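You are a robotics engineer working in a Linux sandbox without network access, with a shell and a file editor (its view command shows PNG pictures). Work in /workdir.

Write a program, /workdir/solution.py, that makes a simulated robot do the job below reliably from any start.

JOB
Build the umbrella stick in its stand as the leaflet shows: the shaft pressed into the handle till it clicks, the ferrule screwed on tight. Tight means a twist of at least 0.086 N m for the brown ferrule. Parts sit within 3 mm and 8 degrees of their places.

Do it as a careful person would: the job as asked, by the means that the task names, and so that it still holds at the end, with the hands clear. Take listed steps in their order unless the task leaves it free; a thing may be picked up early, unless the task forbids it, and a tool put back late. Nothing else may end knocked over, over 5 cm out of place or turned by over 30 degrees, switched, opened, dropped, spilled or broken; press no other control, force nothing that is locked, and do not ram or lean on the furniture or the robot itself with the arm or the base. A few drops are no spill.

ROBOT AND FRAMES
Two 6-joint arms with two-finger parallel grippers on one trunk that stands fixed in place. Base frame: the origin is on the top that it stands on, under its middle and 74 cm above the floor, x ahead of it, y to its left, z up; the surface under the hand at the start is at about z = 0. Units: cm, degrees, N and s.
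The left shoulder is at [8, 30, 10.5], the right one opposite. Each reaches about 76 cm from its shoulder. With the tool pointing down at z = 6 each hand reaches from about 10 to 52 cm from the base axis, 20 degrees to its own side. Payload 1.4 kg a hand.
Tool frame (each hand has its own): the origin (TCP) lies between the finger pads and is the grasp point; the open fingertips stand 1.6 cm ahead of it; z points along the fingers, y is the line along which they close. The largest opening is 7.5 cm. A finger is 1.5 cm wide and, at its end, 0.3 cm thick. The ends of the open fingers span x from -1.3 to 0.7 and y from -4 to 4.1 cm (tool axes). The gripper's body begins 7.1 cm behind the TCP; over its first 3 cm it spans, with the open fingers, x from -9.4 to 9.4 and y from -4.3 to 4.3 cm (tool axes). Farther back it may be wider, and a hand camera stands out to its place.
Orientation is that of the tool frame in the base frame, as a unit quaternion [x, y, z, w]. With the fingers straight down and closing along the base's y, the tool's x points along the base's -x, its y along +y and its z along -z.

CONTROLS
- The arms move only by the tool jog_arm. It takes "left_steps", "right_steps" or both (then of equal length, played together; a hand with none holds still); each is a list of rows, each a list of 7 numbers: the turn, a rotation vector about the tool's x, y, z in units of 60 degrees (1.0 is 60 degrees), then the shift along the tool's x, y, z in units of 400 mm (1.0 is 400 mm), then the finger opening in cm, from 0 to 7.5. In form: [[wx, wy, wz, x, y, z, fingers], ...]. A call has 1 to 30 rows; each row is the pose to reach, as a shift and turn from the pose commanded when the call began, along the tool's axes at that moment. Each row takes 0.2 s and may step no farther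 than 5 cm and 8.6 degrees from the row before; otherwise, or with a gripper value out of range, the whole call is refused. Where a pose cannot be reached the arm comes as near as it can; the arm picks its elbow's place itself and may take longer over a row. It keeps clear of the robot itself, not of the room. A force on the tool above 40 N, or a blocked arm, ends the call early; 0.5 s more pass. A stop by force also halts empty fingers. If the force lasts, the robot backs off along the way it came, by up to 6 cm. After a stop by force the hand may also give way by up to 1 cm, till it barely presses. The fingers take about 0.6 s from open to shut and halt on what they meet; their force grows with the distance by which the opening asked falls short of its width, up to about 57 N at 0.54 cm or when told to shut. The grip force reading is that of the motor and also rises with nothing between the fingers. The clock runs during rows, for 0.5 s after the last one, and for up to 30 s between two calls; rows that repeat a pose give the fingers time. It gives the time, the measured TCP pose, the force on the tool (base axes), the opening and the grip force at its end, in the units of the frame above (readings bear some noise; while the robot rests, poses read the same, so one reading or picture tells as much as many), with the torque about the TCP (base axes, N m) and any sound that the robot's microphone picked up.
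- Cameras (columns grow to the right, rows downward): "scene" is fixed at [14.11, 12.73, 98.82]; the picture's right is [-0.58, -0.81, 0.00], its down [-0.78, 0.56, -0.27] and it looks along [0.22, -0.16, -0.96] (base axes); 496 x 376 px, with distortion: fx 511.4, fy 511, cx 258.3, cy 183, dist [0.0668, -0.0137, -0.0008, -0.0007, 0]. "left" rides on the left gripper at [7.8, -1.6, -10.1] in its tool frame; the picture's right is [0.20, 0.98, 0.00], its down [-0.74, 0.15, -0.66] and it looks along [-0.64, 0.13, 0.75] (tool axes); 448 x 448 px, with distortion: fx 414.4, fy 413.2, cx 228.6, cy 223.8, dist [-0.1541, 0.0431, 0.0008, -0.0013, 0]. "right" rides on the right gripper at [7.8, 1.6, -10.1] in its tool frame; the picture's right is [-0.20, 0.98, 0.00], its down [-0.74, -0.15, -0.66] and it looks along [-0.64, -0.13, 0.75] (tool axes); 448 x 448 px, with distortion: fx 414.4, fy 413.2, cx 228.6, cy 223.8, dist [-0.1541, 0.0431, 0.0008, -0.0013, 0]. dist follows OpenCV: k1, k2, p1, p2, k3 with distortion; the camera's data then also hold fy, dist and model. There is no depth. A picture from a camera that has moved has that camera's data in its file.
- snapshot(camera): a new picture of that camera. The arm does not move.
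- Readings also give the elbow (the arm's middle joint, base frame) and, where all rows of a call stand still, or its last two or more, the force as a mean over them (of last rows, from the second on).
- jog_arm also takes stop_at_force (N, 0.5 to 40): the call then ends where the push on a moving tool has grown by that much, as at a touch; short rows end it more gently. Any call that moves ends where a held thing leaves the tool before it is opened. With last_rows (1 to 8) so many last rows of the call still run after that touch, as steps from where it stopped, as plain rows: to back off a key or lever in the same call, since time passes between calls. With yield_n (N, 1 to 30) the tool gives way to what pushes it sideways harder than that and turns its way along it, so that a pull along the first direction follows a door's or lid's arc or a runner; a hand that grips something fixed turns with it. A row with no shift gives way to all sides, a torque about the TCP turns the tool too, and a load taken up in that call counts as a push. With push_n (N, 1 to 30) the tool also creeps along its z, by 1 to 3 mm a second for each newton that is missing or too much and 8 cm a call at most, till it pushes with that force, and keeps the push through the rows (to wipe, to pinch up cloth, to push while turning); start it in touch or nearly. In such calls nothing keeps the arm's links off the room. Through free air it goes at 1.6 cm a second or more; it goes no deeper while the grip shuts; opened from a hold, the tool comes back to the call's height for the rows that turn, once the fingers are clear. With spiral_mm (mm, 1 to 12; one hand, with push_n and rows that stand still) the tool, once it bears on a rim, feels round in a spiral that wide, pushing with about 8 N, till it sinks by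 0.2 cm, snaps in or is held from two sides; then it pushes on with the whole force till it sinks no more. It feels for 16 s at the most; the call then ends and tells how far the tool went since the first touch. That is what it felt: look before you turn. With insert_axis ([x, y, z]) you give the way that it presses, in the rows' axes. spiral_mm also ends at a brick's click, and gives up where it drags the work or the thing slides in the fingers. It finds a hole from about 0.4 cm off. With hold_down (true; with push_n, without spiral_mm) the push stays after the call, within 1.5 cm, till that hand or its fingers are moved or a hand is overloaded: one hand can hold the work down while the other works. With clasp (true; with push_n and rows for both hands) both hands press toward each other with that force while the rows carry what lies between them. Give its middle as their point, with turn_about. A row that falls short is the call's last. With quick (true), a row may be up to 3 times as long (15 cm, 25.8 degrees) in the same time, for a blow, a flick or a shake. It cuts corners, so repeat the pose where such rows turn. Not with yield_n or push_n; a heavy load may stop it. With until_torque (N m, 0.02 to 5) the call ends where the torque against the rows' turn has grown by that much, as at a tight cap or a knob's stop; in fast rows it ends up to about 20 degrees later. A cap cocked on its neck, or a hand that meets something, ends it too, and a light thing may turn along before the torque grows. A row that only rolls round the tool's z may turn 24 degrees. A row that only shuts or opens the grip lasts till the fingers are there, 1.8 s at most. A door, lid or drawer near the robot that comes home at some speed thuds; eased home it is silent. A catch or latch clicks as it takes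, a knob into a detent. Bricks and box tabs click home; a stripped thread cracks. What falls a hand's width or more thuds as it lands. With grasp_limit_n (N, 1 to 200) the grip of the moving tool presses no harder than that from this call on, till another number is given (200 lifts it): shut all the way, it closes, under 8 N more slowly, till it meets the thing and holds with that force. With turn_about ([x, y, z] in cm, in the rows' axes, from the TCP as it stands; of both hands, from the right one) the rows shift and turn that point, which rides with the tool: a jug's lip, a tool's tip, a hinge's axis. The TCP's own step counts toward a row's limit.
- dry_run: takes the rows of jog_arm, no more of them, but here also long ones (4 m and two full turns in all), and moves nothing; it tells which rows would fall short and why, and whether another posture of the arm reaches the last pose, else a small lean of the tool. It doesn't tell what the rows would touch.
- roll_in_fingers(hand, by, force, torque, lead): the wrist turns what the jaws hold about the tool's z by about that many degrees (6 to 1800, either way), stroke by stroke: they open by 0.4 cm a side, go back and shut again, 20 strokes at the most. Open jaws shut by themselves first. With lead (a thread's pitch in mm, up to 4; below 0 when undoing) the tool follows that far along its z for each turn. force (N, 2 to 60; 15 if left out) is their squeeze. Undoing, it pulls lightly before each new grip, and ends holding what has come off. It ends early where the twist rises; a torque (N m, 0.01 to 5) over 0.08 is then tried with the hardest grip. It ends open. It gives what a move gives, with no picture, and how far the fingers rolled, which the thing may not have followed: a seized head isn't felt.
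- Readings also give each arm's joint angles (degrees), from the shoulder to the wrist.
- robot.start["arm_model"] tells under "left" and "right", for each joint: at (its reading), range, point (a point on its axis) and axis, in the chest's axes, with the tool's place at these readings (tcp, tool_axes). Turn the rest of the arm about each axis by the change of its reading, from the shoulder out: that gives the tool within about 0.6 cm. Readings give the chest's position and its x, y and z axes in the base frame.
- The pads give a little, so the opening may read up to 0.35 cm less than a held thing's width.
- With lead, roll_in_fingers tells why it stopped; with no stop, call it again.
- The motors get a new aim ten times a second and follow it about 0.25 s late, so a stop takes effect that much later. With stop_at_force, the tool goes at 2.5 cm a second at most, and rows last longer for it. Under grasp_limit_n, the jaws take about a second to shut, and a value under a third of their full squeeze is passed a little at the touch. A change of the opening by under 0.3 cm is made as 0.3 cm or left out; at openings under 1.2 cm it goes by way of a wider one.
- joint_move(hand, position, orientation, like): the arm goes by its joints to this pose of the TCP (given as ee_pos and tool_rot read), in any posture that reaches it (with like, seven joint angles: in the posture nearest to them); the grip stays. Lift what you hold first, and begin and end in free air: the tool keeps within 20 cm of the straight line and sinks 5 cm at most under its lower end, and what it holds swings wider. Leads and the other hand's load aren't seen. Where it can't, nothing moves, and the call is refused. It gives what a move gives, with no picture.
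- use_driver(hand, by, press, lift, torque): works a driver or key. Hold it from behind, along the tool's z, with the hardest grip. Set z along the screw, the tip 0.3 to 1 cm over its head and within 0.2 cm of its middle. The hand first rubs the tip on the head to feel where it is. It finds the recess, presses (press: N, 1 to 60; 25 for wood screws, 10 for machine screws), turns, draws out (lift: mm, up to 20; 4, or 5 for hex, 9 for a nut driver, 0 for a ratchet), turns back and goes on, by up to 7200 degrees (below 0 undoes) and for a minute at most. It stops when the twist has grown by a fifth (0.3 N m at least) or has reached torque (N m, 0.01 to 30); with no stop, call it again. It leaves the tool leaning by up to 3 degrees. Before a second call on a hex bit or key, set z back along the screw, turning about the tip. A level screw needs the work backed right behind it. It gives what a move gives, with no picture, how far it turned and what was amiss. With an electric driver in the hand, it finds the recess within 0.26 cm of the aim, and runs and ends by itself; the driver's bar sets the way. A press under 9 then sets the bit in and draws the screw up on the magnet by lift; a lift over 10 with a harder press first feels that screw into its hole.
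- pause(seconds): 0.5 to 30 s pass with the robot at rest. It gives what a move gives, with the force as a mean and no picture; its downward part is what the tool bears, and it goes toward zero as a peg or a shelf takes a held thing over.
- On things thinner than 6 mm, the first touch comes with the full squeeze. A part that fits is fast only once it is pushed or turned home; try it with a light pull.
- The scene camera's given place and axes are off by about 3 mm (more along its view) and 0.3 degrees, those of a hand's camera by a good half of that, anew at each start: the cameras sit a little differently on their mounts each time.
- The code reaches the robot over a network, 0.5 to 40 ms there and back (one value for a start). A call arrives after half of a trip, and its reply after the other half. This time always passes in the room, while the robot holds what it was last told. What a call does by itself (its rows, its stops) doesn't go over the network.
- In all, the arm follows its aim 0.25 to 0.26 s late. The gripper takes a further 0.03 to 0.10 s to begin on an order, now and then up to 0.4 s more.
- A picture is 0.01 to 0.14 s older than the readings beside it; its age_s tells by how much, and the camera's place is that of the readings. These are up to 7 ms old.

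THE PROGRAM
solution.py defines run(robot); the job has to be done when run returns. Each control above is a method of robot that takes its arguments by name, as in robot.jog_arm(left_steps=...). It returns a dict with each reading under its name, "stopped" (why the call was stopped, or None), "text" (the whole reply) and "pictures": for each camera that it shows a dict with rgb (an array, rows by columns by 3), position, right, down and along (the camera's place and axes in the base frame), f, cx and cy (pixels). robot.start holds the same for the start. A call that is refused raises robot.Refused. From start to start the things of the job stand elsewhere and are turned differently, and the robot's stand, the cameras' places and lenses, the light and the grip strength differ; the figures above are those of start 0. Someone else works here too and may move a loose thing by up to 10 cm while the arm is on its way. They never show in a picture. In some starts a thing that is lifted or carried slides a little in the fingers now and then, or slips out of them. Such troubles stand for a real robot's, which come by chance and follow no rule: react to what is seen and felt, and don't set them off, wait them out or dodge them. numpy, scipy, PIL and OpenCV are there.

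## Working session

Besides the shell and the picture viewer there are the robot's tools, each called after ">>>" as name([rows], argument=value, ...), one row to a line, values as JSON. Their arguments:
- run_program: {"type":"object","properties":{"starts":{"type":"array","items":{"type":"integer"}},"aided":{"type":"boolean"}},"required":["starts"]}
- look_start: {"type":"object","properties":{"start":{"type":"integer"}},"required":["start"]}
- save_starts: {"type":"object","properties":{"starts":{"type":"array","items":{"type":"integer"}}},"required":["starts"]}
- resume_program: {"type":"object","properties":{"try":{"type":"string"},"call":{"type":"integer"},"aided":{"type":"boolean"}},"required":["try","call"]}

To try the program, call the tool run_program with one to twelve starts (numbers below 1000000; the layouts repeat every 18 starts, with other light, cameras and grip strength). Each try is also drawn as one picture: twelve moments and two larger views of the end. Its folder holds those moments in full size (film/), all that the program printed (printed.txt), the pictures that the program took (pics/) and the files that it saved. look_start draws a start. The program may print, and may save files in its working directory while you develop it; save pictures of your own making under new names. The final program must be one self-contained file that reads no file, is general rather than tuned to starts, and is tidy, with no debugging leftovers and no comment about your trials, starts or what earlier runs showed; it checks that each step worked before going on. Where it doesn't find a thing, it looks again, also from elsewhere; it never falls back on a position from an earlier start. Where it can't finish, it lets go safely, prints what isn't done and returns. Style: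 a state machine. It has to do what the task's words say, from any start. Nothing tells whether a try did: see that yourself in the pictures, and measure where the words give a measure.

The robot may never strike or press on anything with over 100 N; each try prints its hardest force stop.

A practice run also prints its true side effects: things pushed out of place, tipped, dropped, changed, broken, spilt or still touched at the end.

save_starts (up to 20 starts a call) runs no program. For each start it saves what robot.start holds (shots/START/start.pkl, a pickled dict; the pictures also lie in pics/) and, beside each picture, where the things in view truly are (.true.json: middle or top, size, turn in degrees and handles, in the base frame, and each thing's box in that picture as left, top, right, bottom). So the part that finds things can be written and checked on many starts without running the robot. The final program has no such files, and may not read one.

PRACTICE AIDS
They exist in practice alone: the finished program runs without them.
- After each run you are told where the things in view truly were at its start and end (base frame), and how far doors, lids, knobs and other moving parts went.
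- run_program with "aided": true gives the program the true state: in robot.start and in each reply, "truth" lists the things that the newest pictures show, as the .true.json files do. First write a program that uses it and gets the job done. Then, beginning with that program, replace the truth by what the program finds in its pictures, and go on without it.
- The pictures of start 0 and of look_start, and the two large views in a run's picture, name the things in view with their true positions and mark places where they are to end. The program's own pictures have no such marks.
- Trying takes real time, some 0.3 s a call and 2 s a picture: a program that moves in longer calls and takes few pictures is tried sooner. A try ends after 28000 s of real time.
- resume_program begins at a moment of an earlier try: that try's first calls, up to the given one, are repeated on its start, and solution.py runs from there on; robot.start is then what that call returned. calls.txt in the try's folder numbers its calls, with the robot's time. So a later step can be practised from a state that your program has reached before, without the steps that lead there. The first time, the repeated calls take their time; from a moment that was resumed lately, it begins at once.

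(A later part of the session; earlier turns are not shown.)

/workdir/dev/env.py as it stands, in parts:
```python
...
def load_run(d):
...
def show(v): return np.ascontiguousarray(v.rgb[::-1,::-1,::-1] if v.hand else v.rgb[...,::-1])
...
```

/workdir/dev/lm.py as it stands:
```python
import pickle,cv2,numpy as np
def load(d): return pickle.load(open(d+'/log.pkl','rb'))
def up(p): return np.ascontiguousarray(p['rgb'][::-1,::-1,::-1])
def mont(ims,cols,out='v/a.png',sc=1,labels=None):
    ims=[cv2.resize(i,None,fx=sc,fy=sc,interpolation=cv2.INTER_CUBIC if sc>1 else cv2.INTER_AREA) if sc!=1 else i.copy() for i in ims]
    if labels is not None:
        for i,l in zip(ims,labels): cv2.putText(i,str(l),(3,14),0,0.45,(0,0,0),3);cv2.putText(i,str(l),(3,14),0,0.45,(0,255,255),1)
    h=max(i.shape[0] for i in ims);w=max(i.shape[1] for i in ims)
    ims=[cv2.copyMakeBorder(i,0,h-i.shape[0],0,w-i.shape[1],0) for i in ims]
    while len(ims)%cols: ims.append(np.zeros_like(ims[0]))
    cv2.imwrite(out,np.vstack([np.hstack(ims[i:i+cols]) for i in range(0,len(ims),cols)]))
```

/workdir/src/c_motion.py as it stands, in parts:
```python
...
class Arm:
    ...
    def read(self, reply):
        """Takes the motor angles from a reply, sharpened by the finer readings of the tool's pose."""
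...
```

```bash
cd /workdir && cat src/d_calib.py src/e_fit.py src/f_find.py src/y_debug.py
```

```text
# --------------------------------------------------------------------------- self-calibration

# Where the tool goes (x, y toward its own side, z) and how it is turned (azimuth inward, lean, bank, roll).
CALIBRATION_POSES = [(30, 20, 27, 35, 40, 0, 0), (40, 16, 26, 10, 45, 22, -10), (42, 4, 27, 5, 48, -15, 15),
                     (33, -3, 26, 10, 38, 10, 0), (36, 7, 15, 20, 20, -18, -12), (40, 12, 13, 40, 35, 15, 12),
                     (27, 3, 15, 5, 15, 0, 0), (26, 10, 22, 0, 30, -20, 0), (38, 0, 17, 35, 45, 0, -15)]


def calibration_tour(rig, arm):
    side, views = arm.chain.side, []
    for x, y, z, azimuth, lean, bank, roll in CALIBRATION_POSES:
        rotation = spin(2, side * azimuth) @ spin(0, side * bank) @ spin(1, 180 - lean) @ spin(2, side * roll)
        for lift in (0, 4, 8, 12):
            goal = arm.chain.motors(pose([x, -side * y, z + lift], rotation @ spin(1, -1.5 * lift)))
            if goal is not None and rig.clearance(arm, goal, floor=rig.travel_floor)[0] > 2:
                rig.travel(arm, goal)
                views.append(rig.snapshot(arm))
                break
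    return views


def match_views(views):
    """Pairs of rays that show the same spot, for each pair of views."""
    sift, found = cv2.SIFT_create(900, contrastThreshold=0.02, enable_precise_upscale=True), []
    for view in views:
        own_hand = np.median([v.rgb.max(2) for v in views if v.arm is view.arm], 0) < 75
        mask = 1 - cv2.dilate(own_hand.astype(np.uint8), np.ones((15, 15)))
        spots, marks = sift.detectAndCompute(cv2.cvtColor(view.rgb, cv2.COLOR_RGB2GRAY), mask)
        found.append((view.rays([spot.pt for spot in spots]), marks) if len(spots) > 20 else None)
    pairs = []
    for i, j in itertools.combinations(range(len(views)), 2):
        if found[i] is None or found[j] is None:
            continue
        best = np.array([(a.queryIdx, a.trainIdx) for a, b in cv2.BFMatcher().knnMatch(found[i][1], found[j][1], k=2)
                         if a.distance < 0.7 * b.distance])
        if len(best) >= 15:
            a, b = found[i][0][best[:, 0]], found[j][0][best[:, 1]]
            good = cv2.findEssentialMat(a[:, :2] / a[:, 2:], b[:, :2] / b[:, 2:], np.eye(3), cv2.RANSAC, 0.999, 0.0025)[1]
            if good is not None and good.sum() >= 12:
                pairs.append((i, j, a[good[:, 0] > 0], b[good[:, 0] > 0]))
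    return pairs


def adjust_arms(arms, views, pairs):
    """Finds the joint offsets and camera mounts with which all matched rays meet. Returns the spots."""
    doubt = np.r_[np.tile(np.repeat([4.0, 0.17], 6), 2), np.tile(0.5 * PLAY + 0.01, len(views))]
    x, mounts = np.zeros(len(doubt)), [arm.mount for arm in arms]
    for step in range(16):
        for k, arm in enumerate(arms):
            own = x[12 * k:]
            arm.chain.offset, arm.mount = own[:6].copy(), moved(mounts[k], own[6:9], turn(own[9:12]))
        effects = np.zeros((len(views), 6, len(x)))
        for i, view in enumerate(views):
            k, jitter, chain = 12 * arms.index(view.arm), slice(24 + 6 * i, 30 + 6 * i), view.arm.chain
            links = chain.links(view.motors) + view.slack + x[jitter]
            tool = chain.frames(links)[0]
            view.pose, view.tools[view.arm.hand] = tool @ view.arm.mount, tool
            effects[i, :, k:k + 6] = effects[i, :, jitter] = chain.twists(links, view.eye)
            effects[i, :3, k + 6:k + 9] = effects[i, 3:, k + 9:k + 12] = tool[:3, :3]
        normal, slope, spots = np.diag(doubt ** -2.0), x / doubt ** 2, []
        for i, j, a, b in pairs:
            a, b, base = a @ views[i].pose[:3, :3].T, b @ views[j].pose[:3, :3].T, views[j].eye - views[i].eye
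            across, turn_a, turn_b = np.cross(a, b), np.cross(a, np.cross(b, base)), np.cross(b, np.cross(base, a))
            scale = views[i].focal[0] / np.sqrt((turn_a ** 2 + turn_b ** 2).sum(1))
            miss = across @ base * scale
            weight = 1 / (1 + (miss / max(0.5, 40 * 0.6 ** step)) ** 2)
            rows = np.c_[-across, rad(turn_a), across, rad(turn_b)] * scale[:, None]
            effect = np.vstack([effects[i], effects[j]])
            normal += effect.T @ (rows.T @ (rows * weight[:, None])) @ effect
            slope += effect.T @ (rows.T @ (miss * weight))
            depth = (np.cross(base, b) * across).sum(1) / (across ** 2).sum(1)
            spots.append((views[i].eye + a * depth[:, None])[(abs(miss) < 0.5) & (norm(across, axis=1) > 0.15)])
        x -= np.linalg.solve(normal, slope)
    return np.vstack(spots)


def level_arms(arms, views, fixtures):
    """Turns both arms' footing so that their cameras see the stand and the boards where they lie on the table."""
    seen, known = [], []
    for fixture in fixtures:
        twin = Thing(fixture.name, fixture.place.copy())
        score, good = locate(views, twin, (1.6, 1.6, 1.4))
        if len(good) >= 2:
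            fit(good, {twin: [0.5, 0.5, 0.5, 1.5, 1.5, 1.5]}, spreads=(5, 4, 3, 2, 1.4, 1))
            corners = oblong(*fixture.shape.points[:, :2].max(0), 0.8)
            seen.append(carry(twin.place, corners)), known.append(carry(fixture.place, corners))
    if not seen:
        raise Trouble("the hand cameras saw neither the stand nor a board")
    seen, known = np.vstack(seen), np.vstack(known)
    rotation = Rotation.align_vectors(known - known.mean(0), seen - seen.mean(0))[0].as_matrix()
    change = pose(known.mean(0) - rotation @ seen.mean(0), rotation)
    for arm in arms:
        arm.chain.base, arm.chain.footing = carry(change, arm.chain.base), rotation @ arm.chain.footing
    for view in views:
        view.pose, view.tools = change @ view.pose, {hand: change @ tool for hand, tool in view.tools.items()}
    return change


def find_leaflet(spots, random):
    """The frame of the leaflet's face (z toward the robot, x level) and half its width, or None."""
    spots = spots[(spots[:, 2] > 3) & (spots[:, 0] > 42) & (spots[:, 0] < 80)]
    if len(spots) < 100:
        return None
    trios = spots[random.integers(len(spots), size=(150, 3))]
    normals = unit(np.cross(trios[:, 1] - trios[:, 0], trios[:, 2] - trios[:, 0]))
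    near = (abs(spots @ normals.T - np.sum(trios[:, 0] * normals, 1)) < 0.4) & (norm(normals, axis=1) > 0.5)
    face = spots[near[:, near.sum(0).argmax()]]
    normal = np.linalg.svd(face - face.mean(0), full_matrices=False)[2][2]
    normal *= -np.sign(normal[0])
    level = unit(np.cross(UP, normal))
    low, high = np.percentile((face - face.mean(0)) @ level, [0.3, 99.7])
    return pose(face.mean(0) + level * (low + high) / 2, np.c_[level, np.cross(normal, level), normal]), (high - low) / 2 + 5


# ------------------------------------------------------------------- fitting shapes to pictures

class Thing:
    """Something with a known shape; its place is in the base frame, or in the tool frame of its holder."""

    def __init__(self, name, place=None, holder=None):
        self.name, self.shape = name, SHAPES[name]
        self.place, self.holder = place, holder

    def frame(self, view):
        return view.tools[self.holder.hand] if self.holder else np.eye(4)

    def seen_at(self, view):
        return self.frame(view) @ self.place


def gradients(view):
    if view.slopes is None:
        smooth = cv2.GaussianBlur((view.rgb / np.float32(128)) ** 1.4, (0, 0), 0.7)
        gain = 2.5 / (cv2.GaussianBlur(smooth.mean(2), (0, 0), 6)[..., None] + 0.04) ** 0.6
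        view.slopes = cv2.Scharr(smooth, -1, 1, 0) * gain, cv2.Scharr(smooth, -1, 0, 1) * gain
        view.grain = max(float(np.percentile(norm(view.slopes[0], axis=2), 45)), 0.6)
    return view.slopes


def in_sight(view, points, screens=()):
    """Which points lie in the picture and behind no hand and no other thing."""
    quads = [carry(view.tools[hand], finger_quads(round(opening, 1))) for hand, opening in view.openings.items()]
    quads += [carry(thing.seen_at(view), thing.shape.quads) for thing in screens]
    return view.inside(view.project(points)) & ~blocked(view.eye, points, np.concatenate(quads))


def contour(view, thing, screens=(), spacing=2.5):
    """The edges that a thing should show: points, pixels, outward normals, and which are rims."""
    place = thing.seen_at(view)
    eye = carry(inverse(place), view.eye)
    points, tangents, outward, rim = thing.shape.outline(eye, spacing * norm(eye - thing.shape.middle) / view.focal[0])
    points, tangents, outward = carry(place, points), tangents @ place[:3, :3].T, outward @ place[:3, :3].T
    pixels = view.project(points)
    normals = unit(view.project(points + 0.01 * tangents) - pixels)[:, ::-1] * [1, -1]
    normals *= np.where(np.sum(normals * (view.project(points + 0.01 * outward) - pixels), 1) < 0, -1, 1)[:, None]
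    seen = in_sight(view, points, screens)
    return points[seen], pixels[seen], normals[seen], rim[seen]


def edge_peaks(view, pixels, normals, reach):
    """Offsets and strengths (n, k) of the edges that the picture has along each normal."""
    offsets = np.arange(-reach, reach + 0.1, 0.5)
    along = normals[:, None, None, ::-1] * [1, -1] * np.array([-1.3, 0, 1.3])[:, None]
    spots = pixels[:, None, None] + normals[:, None, None] * offsets[:, None, None] + along
    dx, dy = (sample(slope, spots).mean(2) for slope in gradients(view))
    across = norm(dx * normals[:, None, :1] + dy * normals[:, None, 1:], axis=2)
    lengthwise = norm(dy * normals[:, None, :1] - dx * normals[:, None, 1:], axis=2)
    before, here, after = across[:, :-2], across[:, 1:-1], across[:, 2:]
    finer = 0.25 * (after - before) / np.maximum(2 * here - before - after, 1e-6)
    clean = np.maximum(here - 0.8 * lengthwise[:, 1:-1] - view.grain, 0)
    return offsets[1:-1] + np.clip(finer, -0.3, 0.3), (here > before) * (here >= after) * clean / (clean + 4 * view.grain)


def fit(views, doubts, screens=(), spreads=(3.0, 2.0, 1.4, 1.0, 0.8), keep=True):
    """Moves things and cameras until the things' edges lie on those in the pictures.

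    `doubts` gives, for each thing and view, how far it may shift along and turn about each axis.
    Returns for each thing and view the share of its edges that were found, and their number.
    """
    things = [item for item in doubts if isinstance(item, Thing)]
    items = things + list(views)
    doubt = np.concatenate([np.broadcast_to(doubts.get(item, 1e-4), 6) for item in items])
    total, support = np.zeros(len(doubt)), {}
    before = [(view.pose, dict(view.tools)) for view in views]
    for spread in spreads:
        rows, offsets, strengths = [], [], []
        for (j, view), (i, thing) in itertools.product(enumerate(views, len(things)), enumerate(things)):
            others = [other for other in (*things, *screens) if other is not thing]
            points, pixels, normals, rim = contour(view, thing, others)
            support[thing, view] = 0.0, len(points)
            if len(points) < 6:
                continue
            offset, strength = edge_peaks(view, pixels, normals, 2 * spread + 1.5)
            pull = np.stack([np.sum((view.project(points + 0.01 * e) - pixels) * normals, 1) / 0.01 for e in np.eye(3)], 1)
            row, axes = np.zeros((len(points), len(doubt))), thing.frame(view)[:3, :3]
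            arms = points - carry(thing.seen_at(view), thing.shape.middle)
            row[:, 6 * i:6 * i + 6] = np.c_[pull @ axes, rad(np.cross(arms, pull)) @ axes]
            if thing.holder is None or thing.holder is not view.arm:
                row[:, 6 * j:6 * j + 6] = -np.c_[pull, rad(np.cross(points - view.eye, pull))]
            rows.append(row), offsets.append(offset), strengths.append(strength)
            support[thing, view] = np.mean(np.max(strength * (abs(offset) < 1.3), 1)[rim]) if rim.any() else 0.0, len(points)
        if not rows:
            break
        rows, offsets, strengths = map(np.concatenate, (rows, offsets, strengths))
        step = np.zeros(len(doubt))
        for _ in range(5):
            weights = strengths ** 2 * np.exp(-0.5 * ((offsets - (rows @ step)[:, None]) / spread) ** 2)
            sums = weights.sum(1) + 1e-9
            weighted = rows * (sums / (sums + 0.15))[:, None]
            step = np.linalg.solve(weighted.T @ rows + np.diag(doubt ** -2.0),
                                   weighted.T @ ((weights * offsets).sum(1) / sums) - total / doubt ** 2)
        total += step
        for item, change in zip(items, step.reshape(-1, 6)):
            if isinstance(item, Thing):
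                item.place = moved(item.place, change[:3], turn(change[3:]), carry(item.place, item.shape.middle))
            else:
                item.correct(change)
    if not keep:
        for view, old in zip(views, before):
            view.pose, view.tools = old
    return support


# -------------------------------------------------------------------------------- finding things

# A shade is (log red/green, log green/blue, log brightness); a colour is its lowest and highest shade.
TABLE = np.array([0.29, 0.33, 4.62])
GREY, BLACK = ((-0.08, -0.06, 4.3), (0.15, 0.19, 6.0)), ((-0.1, -0.1, 2.0), (0.18, 0.19, 4.35))
PINE = (0.1, 0.36, 4.5), (0.25, 0.62, 6.0)
COLOURS = {"stand": ((-0.08, -0.06, 4.5), (0.12, 0.14, 6.0)), "board": PINE,
           "handle": ((-0.8, -0.8, 3.0), (-0.15, -0.18, 5.4)), "cup": ((0.12, 0.75, 3.3), (0.42, 2.5, 5.4)),
           "spring": GREY, "runner": BLACK, "sleeve": GREY, "notch": BLACK, "cap": GREY,
           "washer": ((-0.8, 0.15, 3.2), (-0.12, 0.7, 5.2)), "rosette": ((0.7, -0.1, 3.3), (1.6, 0.4, 5.3)),
           "ferrule": ((0.45, 0.38, 3.0), (0.75, 0.85, 4.7)), "shaft": None}
SURE = 0.6
VIEW_DOUBT = np.repeat([0.06, 0.1], 3)
WORK_AREA = np.array([[4.0, -38.0], [60.0, 42.0]])


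def shades(view):
    if view.shades is None:
        logs = np.log(cv2.GaussianBlur(view.rgb.astype(np.float32), (0, 0), 1.0 if view.arm else 0.4) + 8)
        view.shades = np.dstack([logs[..., 0] - logs[..., 1], logs[..., 1] - logs[..., 2], logs.mean(2)])
    return view.shades - view.tint.astype(np.float32)


def table_tint(views):
    """A camera's colour cast, from the wood of the table."""
    grid = np.mgrid[8:48, -22:25, 0:1].reshape(3, -1).T
    wood = np.vstack([sample(shades(view) + view.tint, view.project(grid[in_sight(view, grid)])) for view in views])
    wood = wood[wood[:, 0] > np.percentile(wood[:, 0], 40)]
    return np.clip(np.median(wood, 0) - TABLE, [-0.12, -0.12, -0.3], [0.12, 0.12, 0.3])


def likeness(view, name):
    """How well each pixel has a thing's colour, from 0 to 1."""
    if COLOURS[name] is None:
        return np.ones(view.rgb.shape[:2], np.float32)
    image, (low, high) = shades(view), np.float32(COLOURS[name])
    beyond = np.maximum(np.maximum(low - image, image - high), 0) / np.float32([0.06, 0.07, 0.25])
    return 1 / (1 + np.sum(beyond ** 2, 2)) ** 2


def score_chart(view, thing, span, step, screens):
    """How well a thing's outline and colour fit a picture at each shift, or None if too little is in sight."""
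    if thing.name not in view.layers:
        view.layers[thing.name] = np.dstack([shades(view), likeness(view, thing.name)])
    layers, place = view.layers[thing.name], thing.seen_at(view)
    eye = carry(inverse(place), view.eye)
    size = thing.shape.radius * view.focal[0] / norm(eye - thing.shape.middle)
    points, pixels, normals, rim = contour(view, thing, screens, np.clip(size / 7, 1.0, 8.0))
    skin = carry(place, thing.shape.skin(eye, 30))
    skin = view.project(skin[in_sight(view, skin, screens)])
    if rim.sum() < 8 or len(skin) < 4:
        return None
    gap = 2.2 if view.arm else 1.3
    beside = carry(inverse(place) @ view.pose, 300 * view.rays(pixels + gap * normals))
    outer = np.flatnonzero(rim & ~blocked(eye, beside, thing.shape.quads))
    outer = outer[::len(outer) // 120 + 1]
    if len(outer) < 8:
        return None
    line = np.arange(-span, span + 1) * step
    shifts = np.stack(np.meshgrid(line, line), -1)[:, :, None]
    inner, out = (sample(layers, shifts + (pixels + way * gap * normals)[outer]) for way in (-1, 1))
    contrast = np.sum(((inner - out)[..., :3] / np.float32((0.1, 0.12, 0.3))) ** 2, -1)
    edges = contrast / (contrast + 1) * (0.25 + 0.75 * inner[..., 3])
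    if COLOURS[thing.name] is not None:
        edges *= 1 - 0.4 * out[..., 3]
    filling = np.sqrt(sample(layers, shifts + skin)[..., 3].mean(-1))
    sides = np.maximum(normals[outer] @ circle(1, 0, 6)[:, :2].T - 0.3, 0)
    all_round = np.exp(np.log((edges @ sides + 0.4) / (sides.sum(0) + 1)).mean(-1))
    return (np.sqrt(edges.mean(-1) * all_round) * filling * (1 - np.exp(-len(outer) / 8))).astype(np.float32)


def locate(views, thing, reach, screens=()):
    """Shifts a thing, by up to `reach` along each axis, to where the pictures show it best.

    Returns its score there, from 0 to 1, and the views that had it in sight.
    """
    counts = [0 if r == 0 else int(np.clip(r / 0.06, 3, 14 if min(reach) else 24)) for r in reach]
    grid = np.stack(np.meshgrid(*[np.linspace(-1, 1, 2 * n + 1) for n in counts]), -1).reshape(-1, 3)
    scores, used = np.zeros(len(grid)), []
    for view in views:
        middle = carry(thing.seen_at(view), thing.shape.middle)
        if (middle - view.eye) @ view.pose[:3, 2] < 5:
            continue
        shifts = view.project(middle + grid * reach @ thing.frame(view)[:3, :3].T) - view.project(middle)
        step = np.clip(abs(shifts).max() / 14, 0.6, 2.2)
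        span = int(abs(shifts).max() / step) + 1
        chart = score_chart(view, thing, span, step, screens)
        if chart is not None:
            scores += sample(chart, shifts / step + span)
            used.append(view)
    if not used:
        return 0.0, used
    best = np.argmax(scores * (1 - 0.06 * np.sum((grid * np.sign(reach)) ** 2, 1)))
    thing.place = moved(thing.place, grid[best] * reach)
    return scores[best] / len(used), used


def postures(name, upright=False):
    """Turns in which a thing may be met, each with how likely it is."""
    yaws = {"stand": range(0, 180, 10), "board": range(0, 180, 8),
            "handle": range(0, 90, 22)}.get(name, [0])
    turns = [(spin(2, yaw), 1.0) for yaw in yaws]
    if not upright:
        tall = SHAPES[name].height > 1.5 * SHAPES[name].radius
        turns += [(spin(2, yaw) @ spin(1, 90 if tall else 45), 0.9) for yaw in range(0, 360, 20 if tall else 45)]
    return turns


def resting(name, view, pixel, rotation, level=0.3):
    """A thing with its middle at a pixel and its lowest point at a level."""
    shape = SHAPES[name]
    rise = -((shape.points - shape.middle) @ rotation[2]).min()
    return Thing(name, pose(view.on_level([pixel], level + rise)[0] - rotation @ shape.middle, rotation))


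def shadowed(view, points, balls):
    """Which points a camera cannot see for some balls."""
    centres, radii = balls
    sights, lengths = unit(points - view.eye), norm(points - view.eye, axis=-1)
    along = sights @ (centres - view.eye).T
    return np.any((norm(centres - view.eye, axis=1) ** 2 - along ** 2 < radii ** 2) & (along < lengths[..., None]), -1)


def blobs(view, name, allowed, level=0.3, count=8):
    """Pixels in the middle of patches that have a thing's colour and size, the clearest first."""
    shape, ((x0, y0), (x1, y1)) = SHAPES[name], WORK_AREA
    grid = np.mgrid[x0:x1:0.2, y0:y1:0.2, 0:1].transpose(1, 2, 3, 0)[:, :, 0] + UP * (level + shape.height / 2)
    pixels = view.project(grid)
    chart, size = sample(likeness(view, name), pixels) * view.inside(pixels), 3 * shape.radius
    core = cv2.GaussianBlur(chart, (0, 0), size)
    around = [np.roll(core, step, (0, 1)) for step in np.round(circle(3.2 * size, 0, 8)[:, :2]).astype(int)]
    strength = core - (np.sort(around, 0)[-2] if size < 8 else 0)
    peaks = np.argwhere((strength == cv2.dilate(strength, np.ones((int(size) * 4 + 1,) * 2))) & (strength > 0.01))
    peaks = peaks[allowed(grid[tuple(peaks.T)]) & view.inside(pixels[tuple(peaks.T)])] if len(peaks) else peaks
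    return [pixels[i, j] for i, j in sorted(peaks, key=lambda peak: -strength[tuple(peak)])[:count]]


def hunt(view, name, allowed, upright=False, level=0.3, count=8):
    """The places in a picture that look most like a thing, best first, with their scores."""
    found, reach = [], 0.5 + 0.25 * SHAPES[name].radius
    for pixel in blobs(view, name, allowed, level, count):
        options = [(resting(name, view, pixel, rotation, level), weight) for rotation, weight in postures(name, upright)]
        options = [(weight * locate([view], thing, (reach, reach, 0))[0], thing) for thing, weight in options]
        found.append(max(options, key=lambda option: option[0]))
    return sorted(found, key=lambda option: -option[0])


def examine(views, name, middle, reach=(0.9, 0.9, 0.9), screens=()):
    """The pose in which a part near a point best explains some pictures, and its score."""
    shape, options = SHAPES[name], []
    for rotation, weight in postures(name):
        if weight < 1 and max(option[0] for option in options) > SURE:
            break
        thing = Thing(name, pose(middle - rotation @ shape.middle, rotation))
        options.append((weight * locate(views, thing, reach, screens)[0], weight, thing))
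    results = []
    for _, weight, thing in sorted(options, key=lambda option: -option[0])[:3]:
        tilt = 4 if weight == 1 and shape.height > shape.radius * 1.5 else 12
        fit(views, {thing: [0.3, 0.3, 0.3, tilt, tilt, 12], **{view: VIEW_DOUBT for view in views}}, screens, keep=False)
        scores = [locate([view], Thing(name, thing.place), (0.08, 0.08, 0.08), screens) for view in views]
        scores = [score for score, used in scores if used]
        results.append((np.sqrt(weight) * np.mean(scores or 0), thing))
    return max(results, key=lambda result: result[0])


# DBG-BEGIN
np.set_printoptions(precision=2, suppress=True, linewidth=170)
LOG = open("log.txt", "w")
VIEWS, NUDGES, FITS = [], [], []
STD = ("t:", "left_", "right_", "chest", "left joints", "right joints")
def _log(self, *a):
    print(f"[{getattr(self, 'calls', 0)} {getattr(self, 'clock', 0):.0f}s]", *a, file=LOG, flush=True)
def _note(self, reply):
    self.calls = getattr(self, "calls", 0) + 1
    self.clock = reply.get("t", 0)
    extra = [l for l in reply["text"].splitlines() if not l.startswith(STD)]
    if extra or reply["stopped"]:
        self.log("REPLY", reply["stopped"], extra)
def _keep(self, view, picture):
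    self.calls = getattr(self, "calls", 0) + 1
    view.index = len(VIEWS)
    VIEWS.append(dict(pic={k: v for k, v in picture.items() if k != "rgb"}, jpg=cv2.imencode(".png", view.rgb)[1], tint=view.tint, truth=getattr(self, "truth", None), hand=view.arm.hand if view.arm else None,
        pose=view.pose.copy(), tag=getattr(self, "tag", ""), call=self.calls,
        arms={a.hand: dict(q=a.q.copy(), slack=a.slack.copy(), opening=a.opening, offset=a.chain.offset.copy(), mount=a.mount, tool=a.tool,
                           load=a.load.name if a.load else None, in_hand=a.load.place.copy() if a.load else None) for a in self.arms}))
def _dump(robot, extra=None):
    pickle.dump((robot.start, VIEWS, dict(extra or {}, nudges=NUDGES, fits=FITS)), open("views.pkl", "wb"))
def _record(label, views, things):
    FITS.append((label, [(v.index, v.pose.copy(), {h: t.copy() for h, t in v.tools.items()}) for v in views],
                 [(t.name, t.place.copy(), t.holder.hand if t.holder else None) for t in things]))
    return len(FITS) - 1
Rig.log, Rig.note, Rig.keep = _log, _note, _keep
# DBG-END
```

```bash
cd /workdir && cat dev/env.py dev/t6.py dev/mock.py; ls runs; ls runs/009_start1
```

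```text
import pickle,json,sys,os,glob,time
import numpy as np,cv2
sys.path.insert(0,'/workdir/dev')
from lm import mont
def source(names=None):
    fs=sorted(glob.glob('/workdir/src/*.py'))
    return [f for f in fs if 'y_debug' not in f and 'z_' not in f]
G=globals()
for f in source(): exec(compile(open(f).read(),f,'exec'),G)
Rig.log=lambda self,*a:print(*a)
Rig.note=lambda *a:None
Rig.keep=lambda *a:None
np.set_printoptions(precision=2,suppress=True,linewidth=170)
class FakeArm:
    def __init__(s,h): s.hand=h
ARMS={h:FakeArm(h) for h in('left','right')}
NAMES=dict(handle='square blue handle',cup='yellow tip cup',spring='buffer spring',runner='slim runner',sleeve='white stop sleeve',notch='top notch',washer='green felt washer',rosette='red rosette',cap='silver top cap',shaft='short shaft',ferrule='brown ferrule')
def true_thing(T,n):
    t=T[NAMES[n]];return Thing(n,pose([*t['centre'][:2],t['foot_top_z'][0]],spin(2,t['yaw'])))
def overlay(v,things,size=420,centre=None,half=None,screens=(),gam=.7,dots=True):
    C=[contour(v,t,[o for o in (*things,*screens) if o is not t],3.5) for t in things]
    px=v.project(carry(things[0].seen_at(v),things[0].shape.points))
    c=(px.min(0)+px.max(0))/2 if centre is None else v.project(centre);h=half or max(np.ptp(px,axis=0).max()*.62,14);k=size/(2*h)*(-1 if v.hand else 1)
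    M=np.array([[k,0,size/2-k*c[0]],[0,k,size/2-k*c[1]]]);im=cv2.warpAffine(np.ascontiguousarray(v.rgb[...,::-1]),M,(size,size),flags=cv2.INTER_CUBIC);im=(255*(im/255.)**gam).astype(np.uint8)
    if dots:
      for P,p,n,rim in C:
        for a,r in zip(p*k+M[:,2],rim): cv2.circle(im,tuple((a*16).astype(int)),16,(0,255,0) if r else (255,0,255),-1,cv2.LINE_AA,4)
    return im
def load_run(d):
    d=glob.glob(f'/workdir/runs/{d}*')[0] if not d.startswith('/') else d
    start,V,extra=pickle.load(open(d+'/views.pkl','rb'));out=[]
    for i,r in enumerate(V):
        v=View(dict(r['pic'],rgb=cv2.imdecode(r['jpg'],1)));v.given=v.pose.copy();v.pose=r['pose'].copy();v.tag=r['tag'];v.hand=r['hand'];v.arms=r['arms'];v.index=i;v.call=r['call'];v.rec=r
        v.tools={h:a['tool'].copy() for h,a in r['arms'].items()};v.openings={h:a['opening'] for h,a in r['arms'].items()};v.arm=ARMS.get(v.hand)
        if v.hand: v.opening=r['arms'][v.hand]['opening'];v.motors=r['arms'][v.hand]['q'];v.slack=r['arms'][v.hand]['slack']
        out.append(v)
    return start,out,extra
def show(v): return np.ascontiguousarray(v.rgb[::-1,::-1,::-1] if v.hand else v.rgb[...,::-1])
def section(v,c,half=2.2,z0=-.5,z1=6,ppc=70,grid=True):
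    """picture resampled on the vertical plane through c facing the camera"""
    c=np.array(c,float);d=unit(np.r_[(c-v.eye)[:2],0]);r=np.cross(d,UP)
    U,Z=np.meshgrid(np.arange(-half,half,1/ppc),np.arange(z1,z0,-1/ppc))
    P=np.r_[c[:2],0]+U[...,None]*r+Z[...,None]*UP;px=v.project(P).astype(np.float32)
    im=cv2.remap(v.rgb[...,::-1].copy(),px[...,0],px[...,1],cv2.INTER_LANCZOS4)
    im=(255*(im/255.)**.65).astype(np.uint8)
    if grid:
        for z in np.arange(np.ceil(z0*2)/2,z1,.5):
            y=int((z1-z)*ppc)
            for u in np.arange(np.ceil(-half*2)/2,half,.5): cv2.circle(im,(int((u+half)*ppc),y),1,(255,255,0),-1)
            if z%1==0: cv2.putText(im,'%d'%z,(0,y+4),0,.4,(255,255,0),1)
    return im
def recal(start,V,**kw):
    arms=[Arm(h,start) for h in('left','right')];A={a.hand:a for a in arms};C=[v for v in V if v.tag=='cal']
    for v in V:
        if v.hand:
            v.arm=A[v.hand]
            if v.arm.mount is None: v.arm.mount=v.arms[v.hand]['mount']
    return arms,C
def repose(arms,V):
    for v in V:
        v.tools={a.hand:a.chain.frames(a.chain.links(v.arms[a.hand]['q'])+v.arms[a.hand]['slack'])[0] for a in arms}
        if v.hand: v.pose=v.tools[v.hand]@v.arm.mount
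def procr(A,B):
    a,b=A.mean(0),B.mean(0);R=Rotation.align_vectors(B-b,A-a)[0].as_matrix();return pose(b-R@a,R)
def load_shot(n):
    s=pickle.load(open(f'/workdir/shots/{n}/start.pkl','rb'));T={t['name']:t for t in json.load(open(f'/workdir/shots/{n}/pics/000_scene.true.json'))['things']}
    v=View(s['pictures']['scene']);v.hand=None;arms=[Arm(h,s) for h in('left','right')];v.tools={a.hand:a.tool for a in arms};v.openings={a.hand:7.5 for a in arms}
    return s,v,T
SHOTS=sorted(int(d) for d in os.listdir('/workdir/shots'))
def prepared(d):
    s,V,T=load_run(d);arms,C=recal(s,V);fn=f'/tmp/{d}.pairs'
    if not os.path.exists(fn): pickle.dump(match_views(C),open(fn,'wb'))
    spots=adjust_arms(arms,C,pickle.load(open(fn,'rb')))
    for h in (None,'left','right'):
        t=table_tint([v for v in V if v.hand==h][:9])
        for v in V:
            if v.hand==h: v.tint=t*[1,1,h is None]
    fx=[hunt(V[0],'stand',True,0,3)[0][1]]+[t for _,t in hunt(V[0],'board',True,0,3)[:2]]
    for t in fx: fit(V[:1],{t:[1,1,1e-3,1e-3,1e-3,5]})
    ch=level_arms(arms,C,fx);repose(arms,V)
    return s,V,T,arms,fx,ch,carry(ch,spots)
def trued(d):
    """run with views aligned to truth by the parts"""
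    s,V,T=load_run(d);arms,C=recal(s,V);fn=f'/tmp/{d}.pairs'
    if not os.path.exists(fn): pickle.dump(match_views(C),open(fn,'wb'))
    adjust_arms(arms,C,pickle.load(open(fn,'rb')));repose(arms,V)
    for h in (None,'left','right'):
        t=table_tint([v for v in V if v.hand==h][:9])
        for v in V:
            if v.hand==h: v.tint=t*[1,1,h is None]
    P=[];Q=[]
    for n in('handle','cup','washer','rosette','cap','sleeve','ferrule'):
        t=true_thing(T,n);p0=t.place[:3,3].copy();U=[v for v in V if v.hand and norm(v.eye-p0)<38]
        sc,U=locate(U,t,(1.3,1.3,1.3))
        if len(U)>2 and sc>.4: fit(U,{t:[1,1,1,.01,.01,5]});P.append(t.place[:3,3]);Q.append(p0)
    M=procr(np.array(P),np.array(Q))
    for a in arms: a.chain.base,a.chain.footing=carry(M,a.chain.base),M[:3,:3]
    repose(arms,V);return s,V,T,arms,M
def top(v,c,z,half,ppc,yaw=0,stepg=1):
    X,Y=np.meshgrid(np.arange(half,-half,-1/ppc),np.arange(half,-half,-1/ppc),indexing='ij');P=np.stack([X,Y,0*X+z],-1)@spin(2,yaw).T+[c[0],c[1],0];px=v.project(P).astype(np.float32)
    im=cv2.remap(v.rgb[...,::-1].copy(),px[...,0],px[...,1],cv2.INTER_CUBIC)
    for x in np.arange(-int(half),half,stepg):
        for y in np.arange(-int(half),half,stepg): cv2.circle(im,(int((half-y)*ppc),int((half-x)*ppc)),2 if x==y==0 else 1,(0,0,255),-1)
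    return im
def run(robot):
    rig=Rig(robot);T={t['name']:t for t in robot.start['truth']};X=dict(T=T)
    try: body(robot,rig,T,X)
    finally: _dump(robot,X)
def body(robot,rig,T,X):
    for n,t in T.items():
        if 'shell' not in n: rig.obstacles[n]=[prism(pose(t['centre']),radius=t['size'][0]*.6+.3,top=t['foot_top_z'][1])]
    for arm in rig.arms:
        p=arm.tool[:3,3];rig.follow(arm,[arm.chain.motors(pose([p[0],p[1],z],leaning(0,np.interp(z,[13,16,25],[0,14,40]))),-3) for z in np.linspace(p[2]+1,25,12)],1.5);rig.regain(arm)
    park=lambda arm:rig.travel(arm,arm.chain.motors(pose([22,-44*arm.chain.side,26],leaning(-42*arm.chain.side,30))))
    for arm in rig.arms: park(arm)
    rig.snapshot()
    views=[];rig.tag='cal'
    for arm in rig.arms: views+=calibration_tour(rig,arm);park(arm)
    rig.tag='near'
    for arm in rig.arms:
        s=arm.chain.side
        for x,y,az in ((17,12,70),(22,3,85)):
            try: rig.travel(arm,arm.chain.motors(pose([x,-s*y,14],leaning(az*s,3))));rig.snapshot(arm)
            except Trouble as e: rig.log(e)
        park(arm)
    R=np.random.default_rng(int(abs(robot.start['left_ee_pos'][0])*1000));D=X['dry']=[]
    def dry(arm,q):
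        r=robot.dry_run(**{arm.hand+'_steps':arm.rows([q],[7.5])});D.append((arm.hand,q,rig.other(arm).q.copy(),r['text']))
    arm=rig.right
    n=0
    while n<25:
        p=np.array([R.uniform(6,30),R.uniform(-30,8),R.uniform(1,12)]);q=arm.chain.motors(pose(p,leaning(heading(p-arm.chain.base)+R.normal()*25,R.uniform(5,58))))
        if q is not None and -1<rig.clearance(arm,q,floor=-9,skip=list(T))[0]<6: dry(arm,q);n+=1
    rig.travel(rig.left,rig.left.chain.motors(pose([30,0,23],leaning(-50,36))));n=0
    while n<25:
        p=np.array([R.uniform(16,34),R.uniform(-18,-2),R.uniform(12,26)]);q=arm.chain.motors(pose(p,leaning(50+R.normal()*15,R.uniform(30,62))))
        if q is not None and 0<rig.clearance(arm,q,floor=-9,skip=list(T))[0]<7: dry(arm,q);n+=1
import pickle,json,sys,numpy as np,os
from scipy.spatial.transform import Rotation as Rot
class Mock:
    class Refused(Exception): pass
    def __init__(s,G,n):
        s.G=G;s.start=pickle.load(open(f'/workdir/shots/{n}/start.pkl','rb'));s.start['truth']=json.load(open(f'/workdir/shots/{n}/pics/000_scene.true.json'))['things']
        s.ch={h:G['Chain'](h,s.start) for h in('left','right')};s.q={h:np.delete(s.start[h+'_joint angles'],2) for h in s.ch};s.T={h:s.ch[h].frames(s.q[h])[0] for h in s.ch};s.g={h:7.5 for h in s.ch};s.t=0
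    def rep(s):
        o=dict(stopped=None,text='',t=s.t,pictures={})
        for h,c in s.ch.items():
            T=c.frames(s.q[h])[0];o.update({h+'_joint angles':np.insert(s.q[h],2,0).round(1),h+'_ee_pos':T[:3,3].round(2),h+'_tool_rot':Rot.from_matrix(T[:3,:3]).as_quat().round(3),h+'_grip_width':s.g[h],h+'_force':[0,0,0],h+'_torque':[0,0,0],h+'_grip_force':0})
        return o
    def jog_arm(s,left_steps=None,right_steps=None,**kw):
        G=s.G
        for h,rows in(('left',left_steps),('right',right_steps)):
            if not rows: continue
            T0=s.T[h];assert len(rows)<=30
            for r in rows:
                T=T0@G['pose'](np.array(r[3:6])*40,G['turn'](np.array(r[:3])*60));D=G['inverse'](s.T[h])@T
                if np.linalg.norm(D[:3,3])>5 or np.linalg.norm(G['turn_of'](D[:3,:3]))>8.6: raise s.Refused(f'step {D[:3,3]} {G["turn_of"](D[:3,:3])}')
                s.T[h]=T;a=s.ch[h].solve(T);s.q[h]=np.clip(s.q[h],a-G['FRICTION'],a+G['FRICTION']);s.g[h]=r[6];s.t+=.2
        s.t+=.5;return s.rep()
    def joint_move(s,hand,position,orientation):
        s.T[hand]=s.G['pose'](position,Rot.from_quat(orientation).as_matrix());return s.rep()
    def dry_run(s,**k): return dict(text='')
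    def snapshot(s,camera):
        p=dict(s.start['pictures'][camera])
        if camera!='scene':
            G=s.G;M=G['inverse'](s.ch[camera].frames(np.delete(s.start[camera+'_joint angles'],2))[0])@G['View'](p).pose;T=s.ch[camera].frames(s.q[camera])[0]@M
            p.update(position=T[:3,3],right=T[:3,0],down=T[:3,1],along=T[:3,2])
        return dict(pictures={camera:p})
if __name__=='__main__':
    os.makedirs('/tmp/mock',exist_ok=True);os.chdir('/tmp/mock')
    G={};exec(compile(open('/workdir/solution.py').read(),'/workdir/solution.py','exec'),G)
    G['match_views']=lambda v:[];G['adjust_arms']=lambda *a:[]
    m=Mock(G,int(sys.argv[1]));G['run'](m);print(m.t,len(G['VIEWS']))
002_start7
003_start1
004_start1
006_start2
006_start3
006_start6
007_start1
007_start19
007_start37
008_start1
008_start2
009_start1
009_start2
calls.txt
film
film.png
log.txt
pics
printed.txt
solution.py
views.pkl
```

View /workdir/start0/pics/000_scene.png

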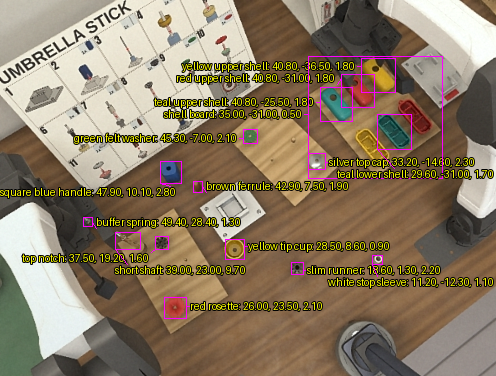

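>>> run_program(starts=[7,13,14,17], aided=true)

```text
start 7: the program ran to its end; ended at 113 s after 102 calls; force stops 0; side effects: none; picture: runs/010_start7/film.png
truly, at the start (base frame, cm): square blue handle middle [34.9, 15.6, 2.4], turned 165.0 degrees; yellow tip cup middle [22.7, -8.1, 1.8], turned -160.0 degrees; buffer spring middle [20.9, 8.4, 1.3], turned 108.0 degrees; slim runner middle [49.2, -19.3, 2.2], turned -174.0 degrees; white stop sleeve middle [45.0, 3.2, 1.1], turned 115.0 degrees; top notch middle [29.9, 7.5, 0.8], turned 171.0 degrees; green felt washer middle [32.5, -7.0, 2.1], turned -78.0 degrees; red rosette middle [28.4, 26.7, 2.1], turned -106.0 degrees; silver top cap middle [21.0, -15.6, 2.3], turned -78.0 degrees; short shaft middle [40.9, 23.2, 9.7], turned -106.0 degrees; brown ferrule middle [40.9, -6.5, 1.9], turned 28.0 degrees; red upper shell middle [40.8, -31.0, 1.8], turned -90.0 degrees; teal upper shell middle [40.8, -25.5, 1.8], turned -90.0 degrees; yellow upper shell middle [40.8, -36.5, 1.8], turned -90.0 degrees; shell board middle [35.0, -31.0, 0.5], turned -90.0 degrees; teal lower shell middle [29.6, -31.0, 1.7], turned -90.0 degrees
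truly, at the end (base frame, cm): square blue handle middle [34.9, 15.6, 2.4], turned 165.0 degrees; yellow tip cup middle [22.7, -8.1, 1.8], turned -160.0 degrees; buffer spring middle [20.9, 8.4, 1.3], turned 108.0 degrees; slim runner middle [49.2, -19.3, 2.2], turned -174.0 degrees; top notch middle [29.9, 7.5, 0.8], turned 171.0 degrees; green felt washer middle [32.5, -7.0, 2.1], turned -78.0 degrees; red rosette middle [28.4, 26.7, 2.1], turned -106.0 degrees; silver top cap middle [21.0, -15.6, 2.3], turned -78.0 degrees; short shaft middle [40.9, 23.2, 9.7], turned -106.0 degrees; brown ferrule middle [40.9, -6.5, 1.9], turned 28.0 degrees; peg board middle [26.8, -11.3, 1.1], turned -78.0 degrees; red lower shell middle [29.6, -36.5, 1.7], turned -90.0 degrees; teal lower shell middle [29.6, -31.0, 1.7], turned -90.0 degrees; yellow lower shell middle [29.6, -25.5, 1.7], turned -90.0 degrees; shell board middle [35.0, -31.0, 0.5], turned -90.0 degrees; yellow upper shell middle [40.8, -36.5, 1.8], turned -90.0 degrees

start 13: the program ran to its end; ended at 111 s after 102 calls; force stops 0; side effects: none; picture: runs/010_start13/film.png
truly, at the start (base frame, cm): square blue handle middle [29.4, 27.5, 2.8], turned 146.0 degrees; yellow tip cup middle [32.2, 4.1, 1.7], turned -14.0 degrees; buffer spring middle [39.8, -0.5, 1.3], turned 72.0 degrees; slim runner middle [23.6, -5.7, 1.0], turned 107.0 degrees; white stop sleeve middle [43.1, -25.0, 1.1], turned -176.0 degrees; top notch middle [38.1, 24.1, 0.7], turned -65.0 degrees; green felt washer middle [38.3, -12.6, 2.1], turned -87.0 degrees; red rosette middle [23.5, 17.5, 2.1], turned -90.0 degrees; silver top cap middle [25.6, -19.2, 2.3], turned -87.0 degrees; short shaft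 middle [36.5, 17.5, 9.7], turned -90.0 degrees; brown ferrule middle [36.8, -4.4, 1.9], turned -179.0 degrees; teal upper shell middle [35.8, -30.5, 1.8], turned -90.0 degrees; red upper shell middle [35.8, -36.0, 1.8], turned -90.0 degrees; yellow upper shell middle [35.8, -41.5, 1.8], turned -90.0 degrees; shell board middle [30.0, -36.0, 0.5], turned -90.0 degrees; yellow lower shell middle [24.6, -30.5, 1.7], turned -90.0 degrees
truly, at the end (base frame, cm): square blue handle middle [29.4, 27.5, 2.8], turned 146.0 degrees; yellow tip cup middle [32.2, 4.1, 1.7], turned -14.0 degrees; buffer spring middle [39.8, -0.5, 1.3], turned 72.0 degrees; slim runner middle [23.6, -5.7, 1.0], turned 107.0 degrees; white stop sleeve middle [43.1, -25.0, 1.1], turned -176.0 degrees; top notch middle [38.1, 24.1, 0.7], turned -65.0 degrees; green felt washer middle [38.3, -12.6, 2.1], turned -87.0 degrees; red rosette middle [23.5, 17.5, 2.1], turned -90.0 degrees; silver top cap middle [25.6, -19.2, 2.3], turned -87.0 degrees; short shaft middle [36.5, 17.5, 9.7], turned -90.0 degrees; brown ferrule middle [36.8, -4.4, 1.9], turned -179.0 degrees; red lower shell middle [24.6, -41.5, 1.7], turned -90.0 degrees; teal lower shell middle [24.6, -36.0, 1.7], turned -90.0 degrees; peg board middle [30.0, 14.5, 2.0], turned -90.0 degrees; peg board middle [32.0, -15.9, 1.1], turned -87.0 degrees; yellow upper shell middle [35.8, -41.5, 1.8], turned -90.0 degrees

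start 14: the program ran to its end; ended at 109 s after 102 calls; force stops 0; side effects: none; picture: runs/010_start14/film.png
truly, at the start (base frame, cm): square blue handle middle [43.9, 2.5, 2.8], turned -35.0 degrees; yellow tip cup middle [13.8, -15.1, 0.9], turned -89.0 degrees; buffer spring middle [46.0, 8.6, 1.3], turned -69.0 degrees; slim runner middle [18.1, 2.6, 2.2], turned -33.0 degrees; white stop sleeve middle [41.8, -3.0, 1.1], turned 133.0 degrees; top notch middle [30.3, 9.7, 1.0], turned -3.0 degrees; green felt washer middle [43.4, -10.9, 2.1], turned -95.0 degrees; red rosette middle [26.1, 25.5, 2.1], turned -74.0 degrees; silver top cap middle [29.9, -15.8, 2.3], turned -95.0 degrees; short shaft middle [38.6, 29.0, 9.7], turned -74.0 degrees; brown ferrule middle [15.0, -7.4, 1.9], turned -61.0 degrees; red upper shell middle [40.8, -31.0, 1.8], turned -90.0 degrees; teal upper shell middle [40.8, -25.5, 1.8], turned -90.0 degrees; yellow upper shell middle [40.8, -36.5, 1.8], turned -90.0 degrees; shell board middle [35.0, -31.0, 0.5], turned -90.0 degrees; peg board middle [33.1, 24.4, 2.0], turned -74.0 degrees
truly, at the end (base frame, cm): yellow tip cup middle [13.8, -15.1, 0.9], turned -89.0 degrees; slim runner middle [18.1, 2.6, 2.2], turned -33.0 degrees; white stop sleeve middle [41.8, -3.0, 1.1], turned 133.0 degrees; top notch middle [30.3, 9.7, 1.0], turned -3.0 degrees; green felt washer middle [43.4, -10.9, 2.1], turned -95.0 degrees; silver top cap middle [29.9, -15.8, 2.3], turned -95.0 degrees; short shaft middle [38.6, 29.0, 9.7], turned -74.0 degrees; brown ferrule middle [15.0, -7.4, 1.9], turned -61.0 degrees; peg board middle [36.7, -13.4, 1.1], turned -95.0 degrees; red lower shell middle [29.6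, -36.5, 1.7], turned -90.0 degrees; teal lower shell middle [29.6, -31.0, 1.7], turned -90.0 degrees; yellow upper shell middle [40.8, -36.5, 1.8], turned -90.0 degrees; shell board middle [35.0, -31.0, 0.5], turned -90.0 degrees; yellow lower shell middle [29.6, -25.5, 1.7], turned -90.0 degrees; peg board middle [33.1, 24.4, 2.0], turned -74.0 degrees; stick leaflet middle [60.6, -2.6, 13.3], turned -87.0 degrees

start 17: the program ran to its end; ended at 112 s after 102 calls; force stops 0; side effects: none; picture: runs/010_start17/film.png
truly, at the start (base frame, cm): square blue handle middle [36.2, 19.3, 3.7], turned 145.0 degrees; yellow tip cup middle [13.7, 2.8, 0.9], turned 21.0 degrees; buffer spring middle [40.0, 3.5, 1.3], turned 92.0 degrees; slim runner middle [16.4, -15.2, 2.2], turned 137.0 degrees; white stop sleeve middle [15.3, -5.1, 1.1], turned -13.0 degrees; top notch middle [26.0, 8.2, 1.5], turned -129.0 degrees; green felt washer middle [37.0, -5.0, 2.1], turned -81.0 degrees; red rosette middle [28.2, 27.2, 2.1], turned -105.0 degrees; silver top cap middle [25.0, -12.9, 2.3], turned -81.0 degrees; short shaft middle [40.8, 23.9, 9.7], turned -105.0 degrees; brown ferrule middle [40.9, 11.3, 1.9], turned 162.0 degrees; red upper shell middle [35.8, -31.0, 1.8], turned -90.0 degrees; teal upper shell middle [35.8, -25.5, 1.8], turned -90.0 degrees; yellow upper shell middle [35.8, -36.5, 1.8], turned -90.0 degrees; peg board middle [33.7, 22.6, 2.0], turned -105.0 degrees; shell board middle [30.0, -31.0, 0.5], turned -90.0 degrees
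truly, at the end (base frame, cm): yellow tip cup middle [13.7, 2.8, 0.9], turned 21.0 degrees; slim runner middle [16.4, -15.2, 2.2], turned 137.0 degrees; white stop sleeve middle [15.3, -5.1, 1.1], turned -13.0 degrees; top notch middle [26.0, 8.2, 1.5], turned -129.0 degrees; green felt washer middle [37.0, -5.0, 2.1], turned -81.0 degrees; silver top cap middle [25.0, -12.9, 2.3], turned -81.0 degrees; short shaft middle [40.8, 23.9, 9.7], turned -105.0 degrees; peg board middle [31.0, -8.9, 1.1], turned -81.0 degrees; red lower shell middle [24.6, -36.5, 1.7], turned -90.0 degrees; teal lower shell middle [24.6, -31.0, 1.7], turned -90.0 degrees; yellow upper shell middle [35.8, -36.5, 1.8], turned -90.0 degrees; shell board middle [30.0, -31.0, 0.5], turned -90.0 degrees; red upper shell middle [35.8, -31.0, 1.8], turned -90.0 degrees; yellow lower shell middle [24.6, -25.5, 1.7], turned -90.0 degrees; stick leaflet middle [57.6, 5.2, 13.3], turned -90.0 degrees; teal upper shell middle [35.8, -25.5, 1.8], turned -90.0 degrees
```

```bash
cd /workdir && cat runs/010_start7/log.txt && cat > /tmp/a.py <<'E'
exec(open('/workdir/dev/env.py').read())
for d in ('010_start7','010_start13','010_start14','010_start17'):
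    s,V,X=load_run(d)
    print(d,len(V),[v.tag for v in V].count('cal'))
s,V,X=load_run('010_start7')
for h,q,qo,t in X['dry'][:6]+X['dry'][25:29]: print(h,q,repr(t))
cv2.imwrite('v/a.png',mont([cv2.resize(show(v),(300,300),interpolation=cv2.INTER_AREA) for v in V],6))
E
cat dev/lm.py; python3 /tmp/a.py
```

```text
import pickle,cv2,numpy as np
def load(d): return pickle.load(open(d+'/log.pkl','rb'))
def up(p): return np.ascontiguousarray(p['rgb'][::-1,::-1,::-1])
def mont(ims,cols,out='v/a.png',sc=1,labels=None):
    ims=[cv2.resize(i,None,fx=sc,fy=sc,interpolation=cv2.INTER_CUBIC if sc>1 else cv2.INTER_AREA) if sc!=1 else i.copy() for i in ims]
    if labels is not None:
        for i,l in zip(ims,labels): cv2.putText(i,str(l),(3,14),0,0.45,(0,0,0),3);cv2.putText(i,str(l),(3,14),0,0.45,(0,255,255),1)
    h=max(i.shape[0] for i in ims);w=max(i.shape[1] for i in ims)
    ims=[cv2.copyMakeBorder(i,0,h-i.shape[0],0,w-i.shape[1],0) for i in ims]
    while len(ims)%cols: ims.append(np.zeros_like(ims[0]))
    cv2.imwrite(out,np.vstack([np.hstack(ims[i:i+cols]) for i in range(0,len(ims),cols)]))
010_start7 21 16
010_start13 21 16
010_start14 21 16
010_start17 21 16
right [ 81.45  -3.36 115.95  46.26  87.81  -5.85] 'every row is in reach'
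right [ 81.35  -2.65 114.26  54.63  86.83 -13.36] 'every row is in reach'
right [ 85.18 -45.78 140.34  72.18  92.33  10.09] "right hand would fall short: row 1 (row 1: the arm would meet the robot's body; short by 13.2 cm and 48.0 degrees; no clear posture reaches the last pose from here; it does with the tool turned by [-4.0, -14.0, -3.0] degrees about the base axes)"
right [ 73.76  18.54 102.57  47.75  85.46 -23.38] 'every row is in reach'
right [ 39.16 -63.21 135.52  82.83  90.9    1.98] "right hand would fall short: row 1 (row 1: the arm would meet the robot's body; short by 3.6 cm and 11.0 degrees; no clear posture reaches the last pose from here)"
right [ 83.11 -15.8  131.81  57.13  87.45 -21.91] "right hand would fall short: row 1 (row 1: the arm would meet the robot's body; short by 13.2 cm and 49.0 degrees; another posture of the arm reaches the last pose)"
right [ 69.63  -8.87  91.48  72.49 109.44  36.46] 'every row is in reach'
right [ 29.71  -7.92 113.82  50.26  68.52 -40.57] 'every row is in reach'
right [ 59.67 -31.04 109.88  54.94  97.51   7.3 ] 'every row is in reach'
right [ 60.68 -26.04 117.56  49.23 106.98  20.11] 'every row is in reach'Traceback (most recent call last):
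  File "/tmp/a.py", line 7, in <module>
    cv2.imwrite('v/a.png',mont([cv2.resize(show(v),(300,300),interpolation=cv2.INTER_AREA) for v in V],6))
    ~~~~~~~~~~~^^^^^^^^^^^^^^^^^^^^^^^^^^^^^^^^^^^^^^^^^^^^^^^^^^^^^^^^^^^^^^^^^^^^^^^^^^^^^^^^^^^^^^^^^^^
cv2.error: OpenCV(4.12.0) /io/opencv/modules/imgcodecs/src/loadsave.cpp:1146: error: (-215:Assertion failed) !_img.empty() in function 'imwrite'
```

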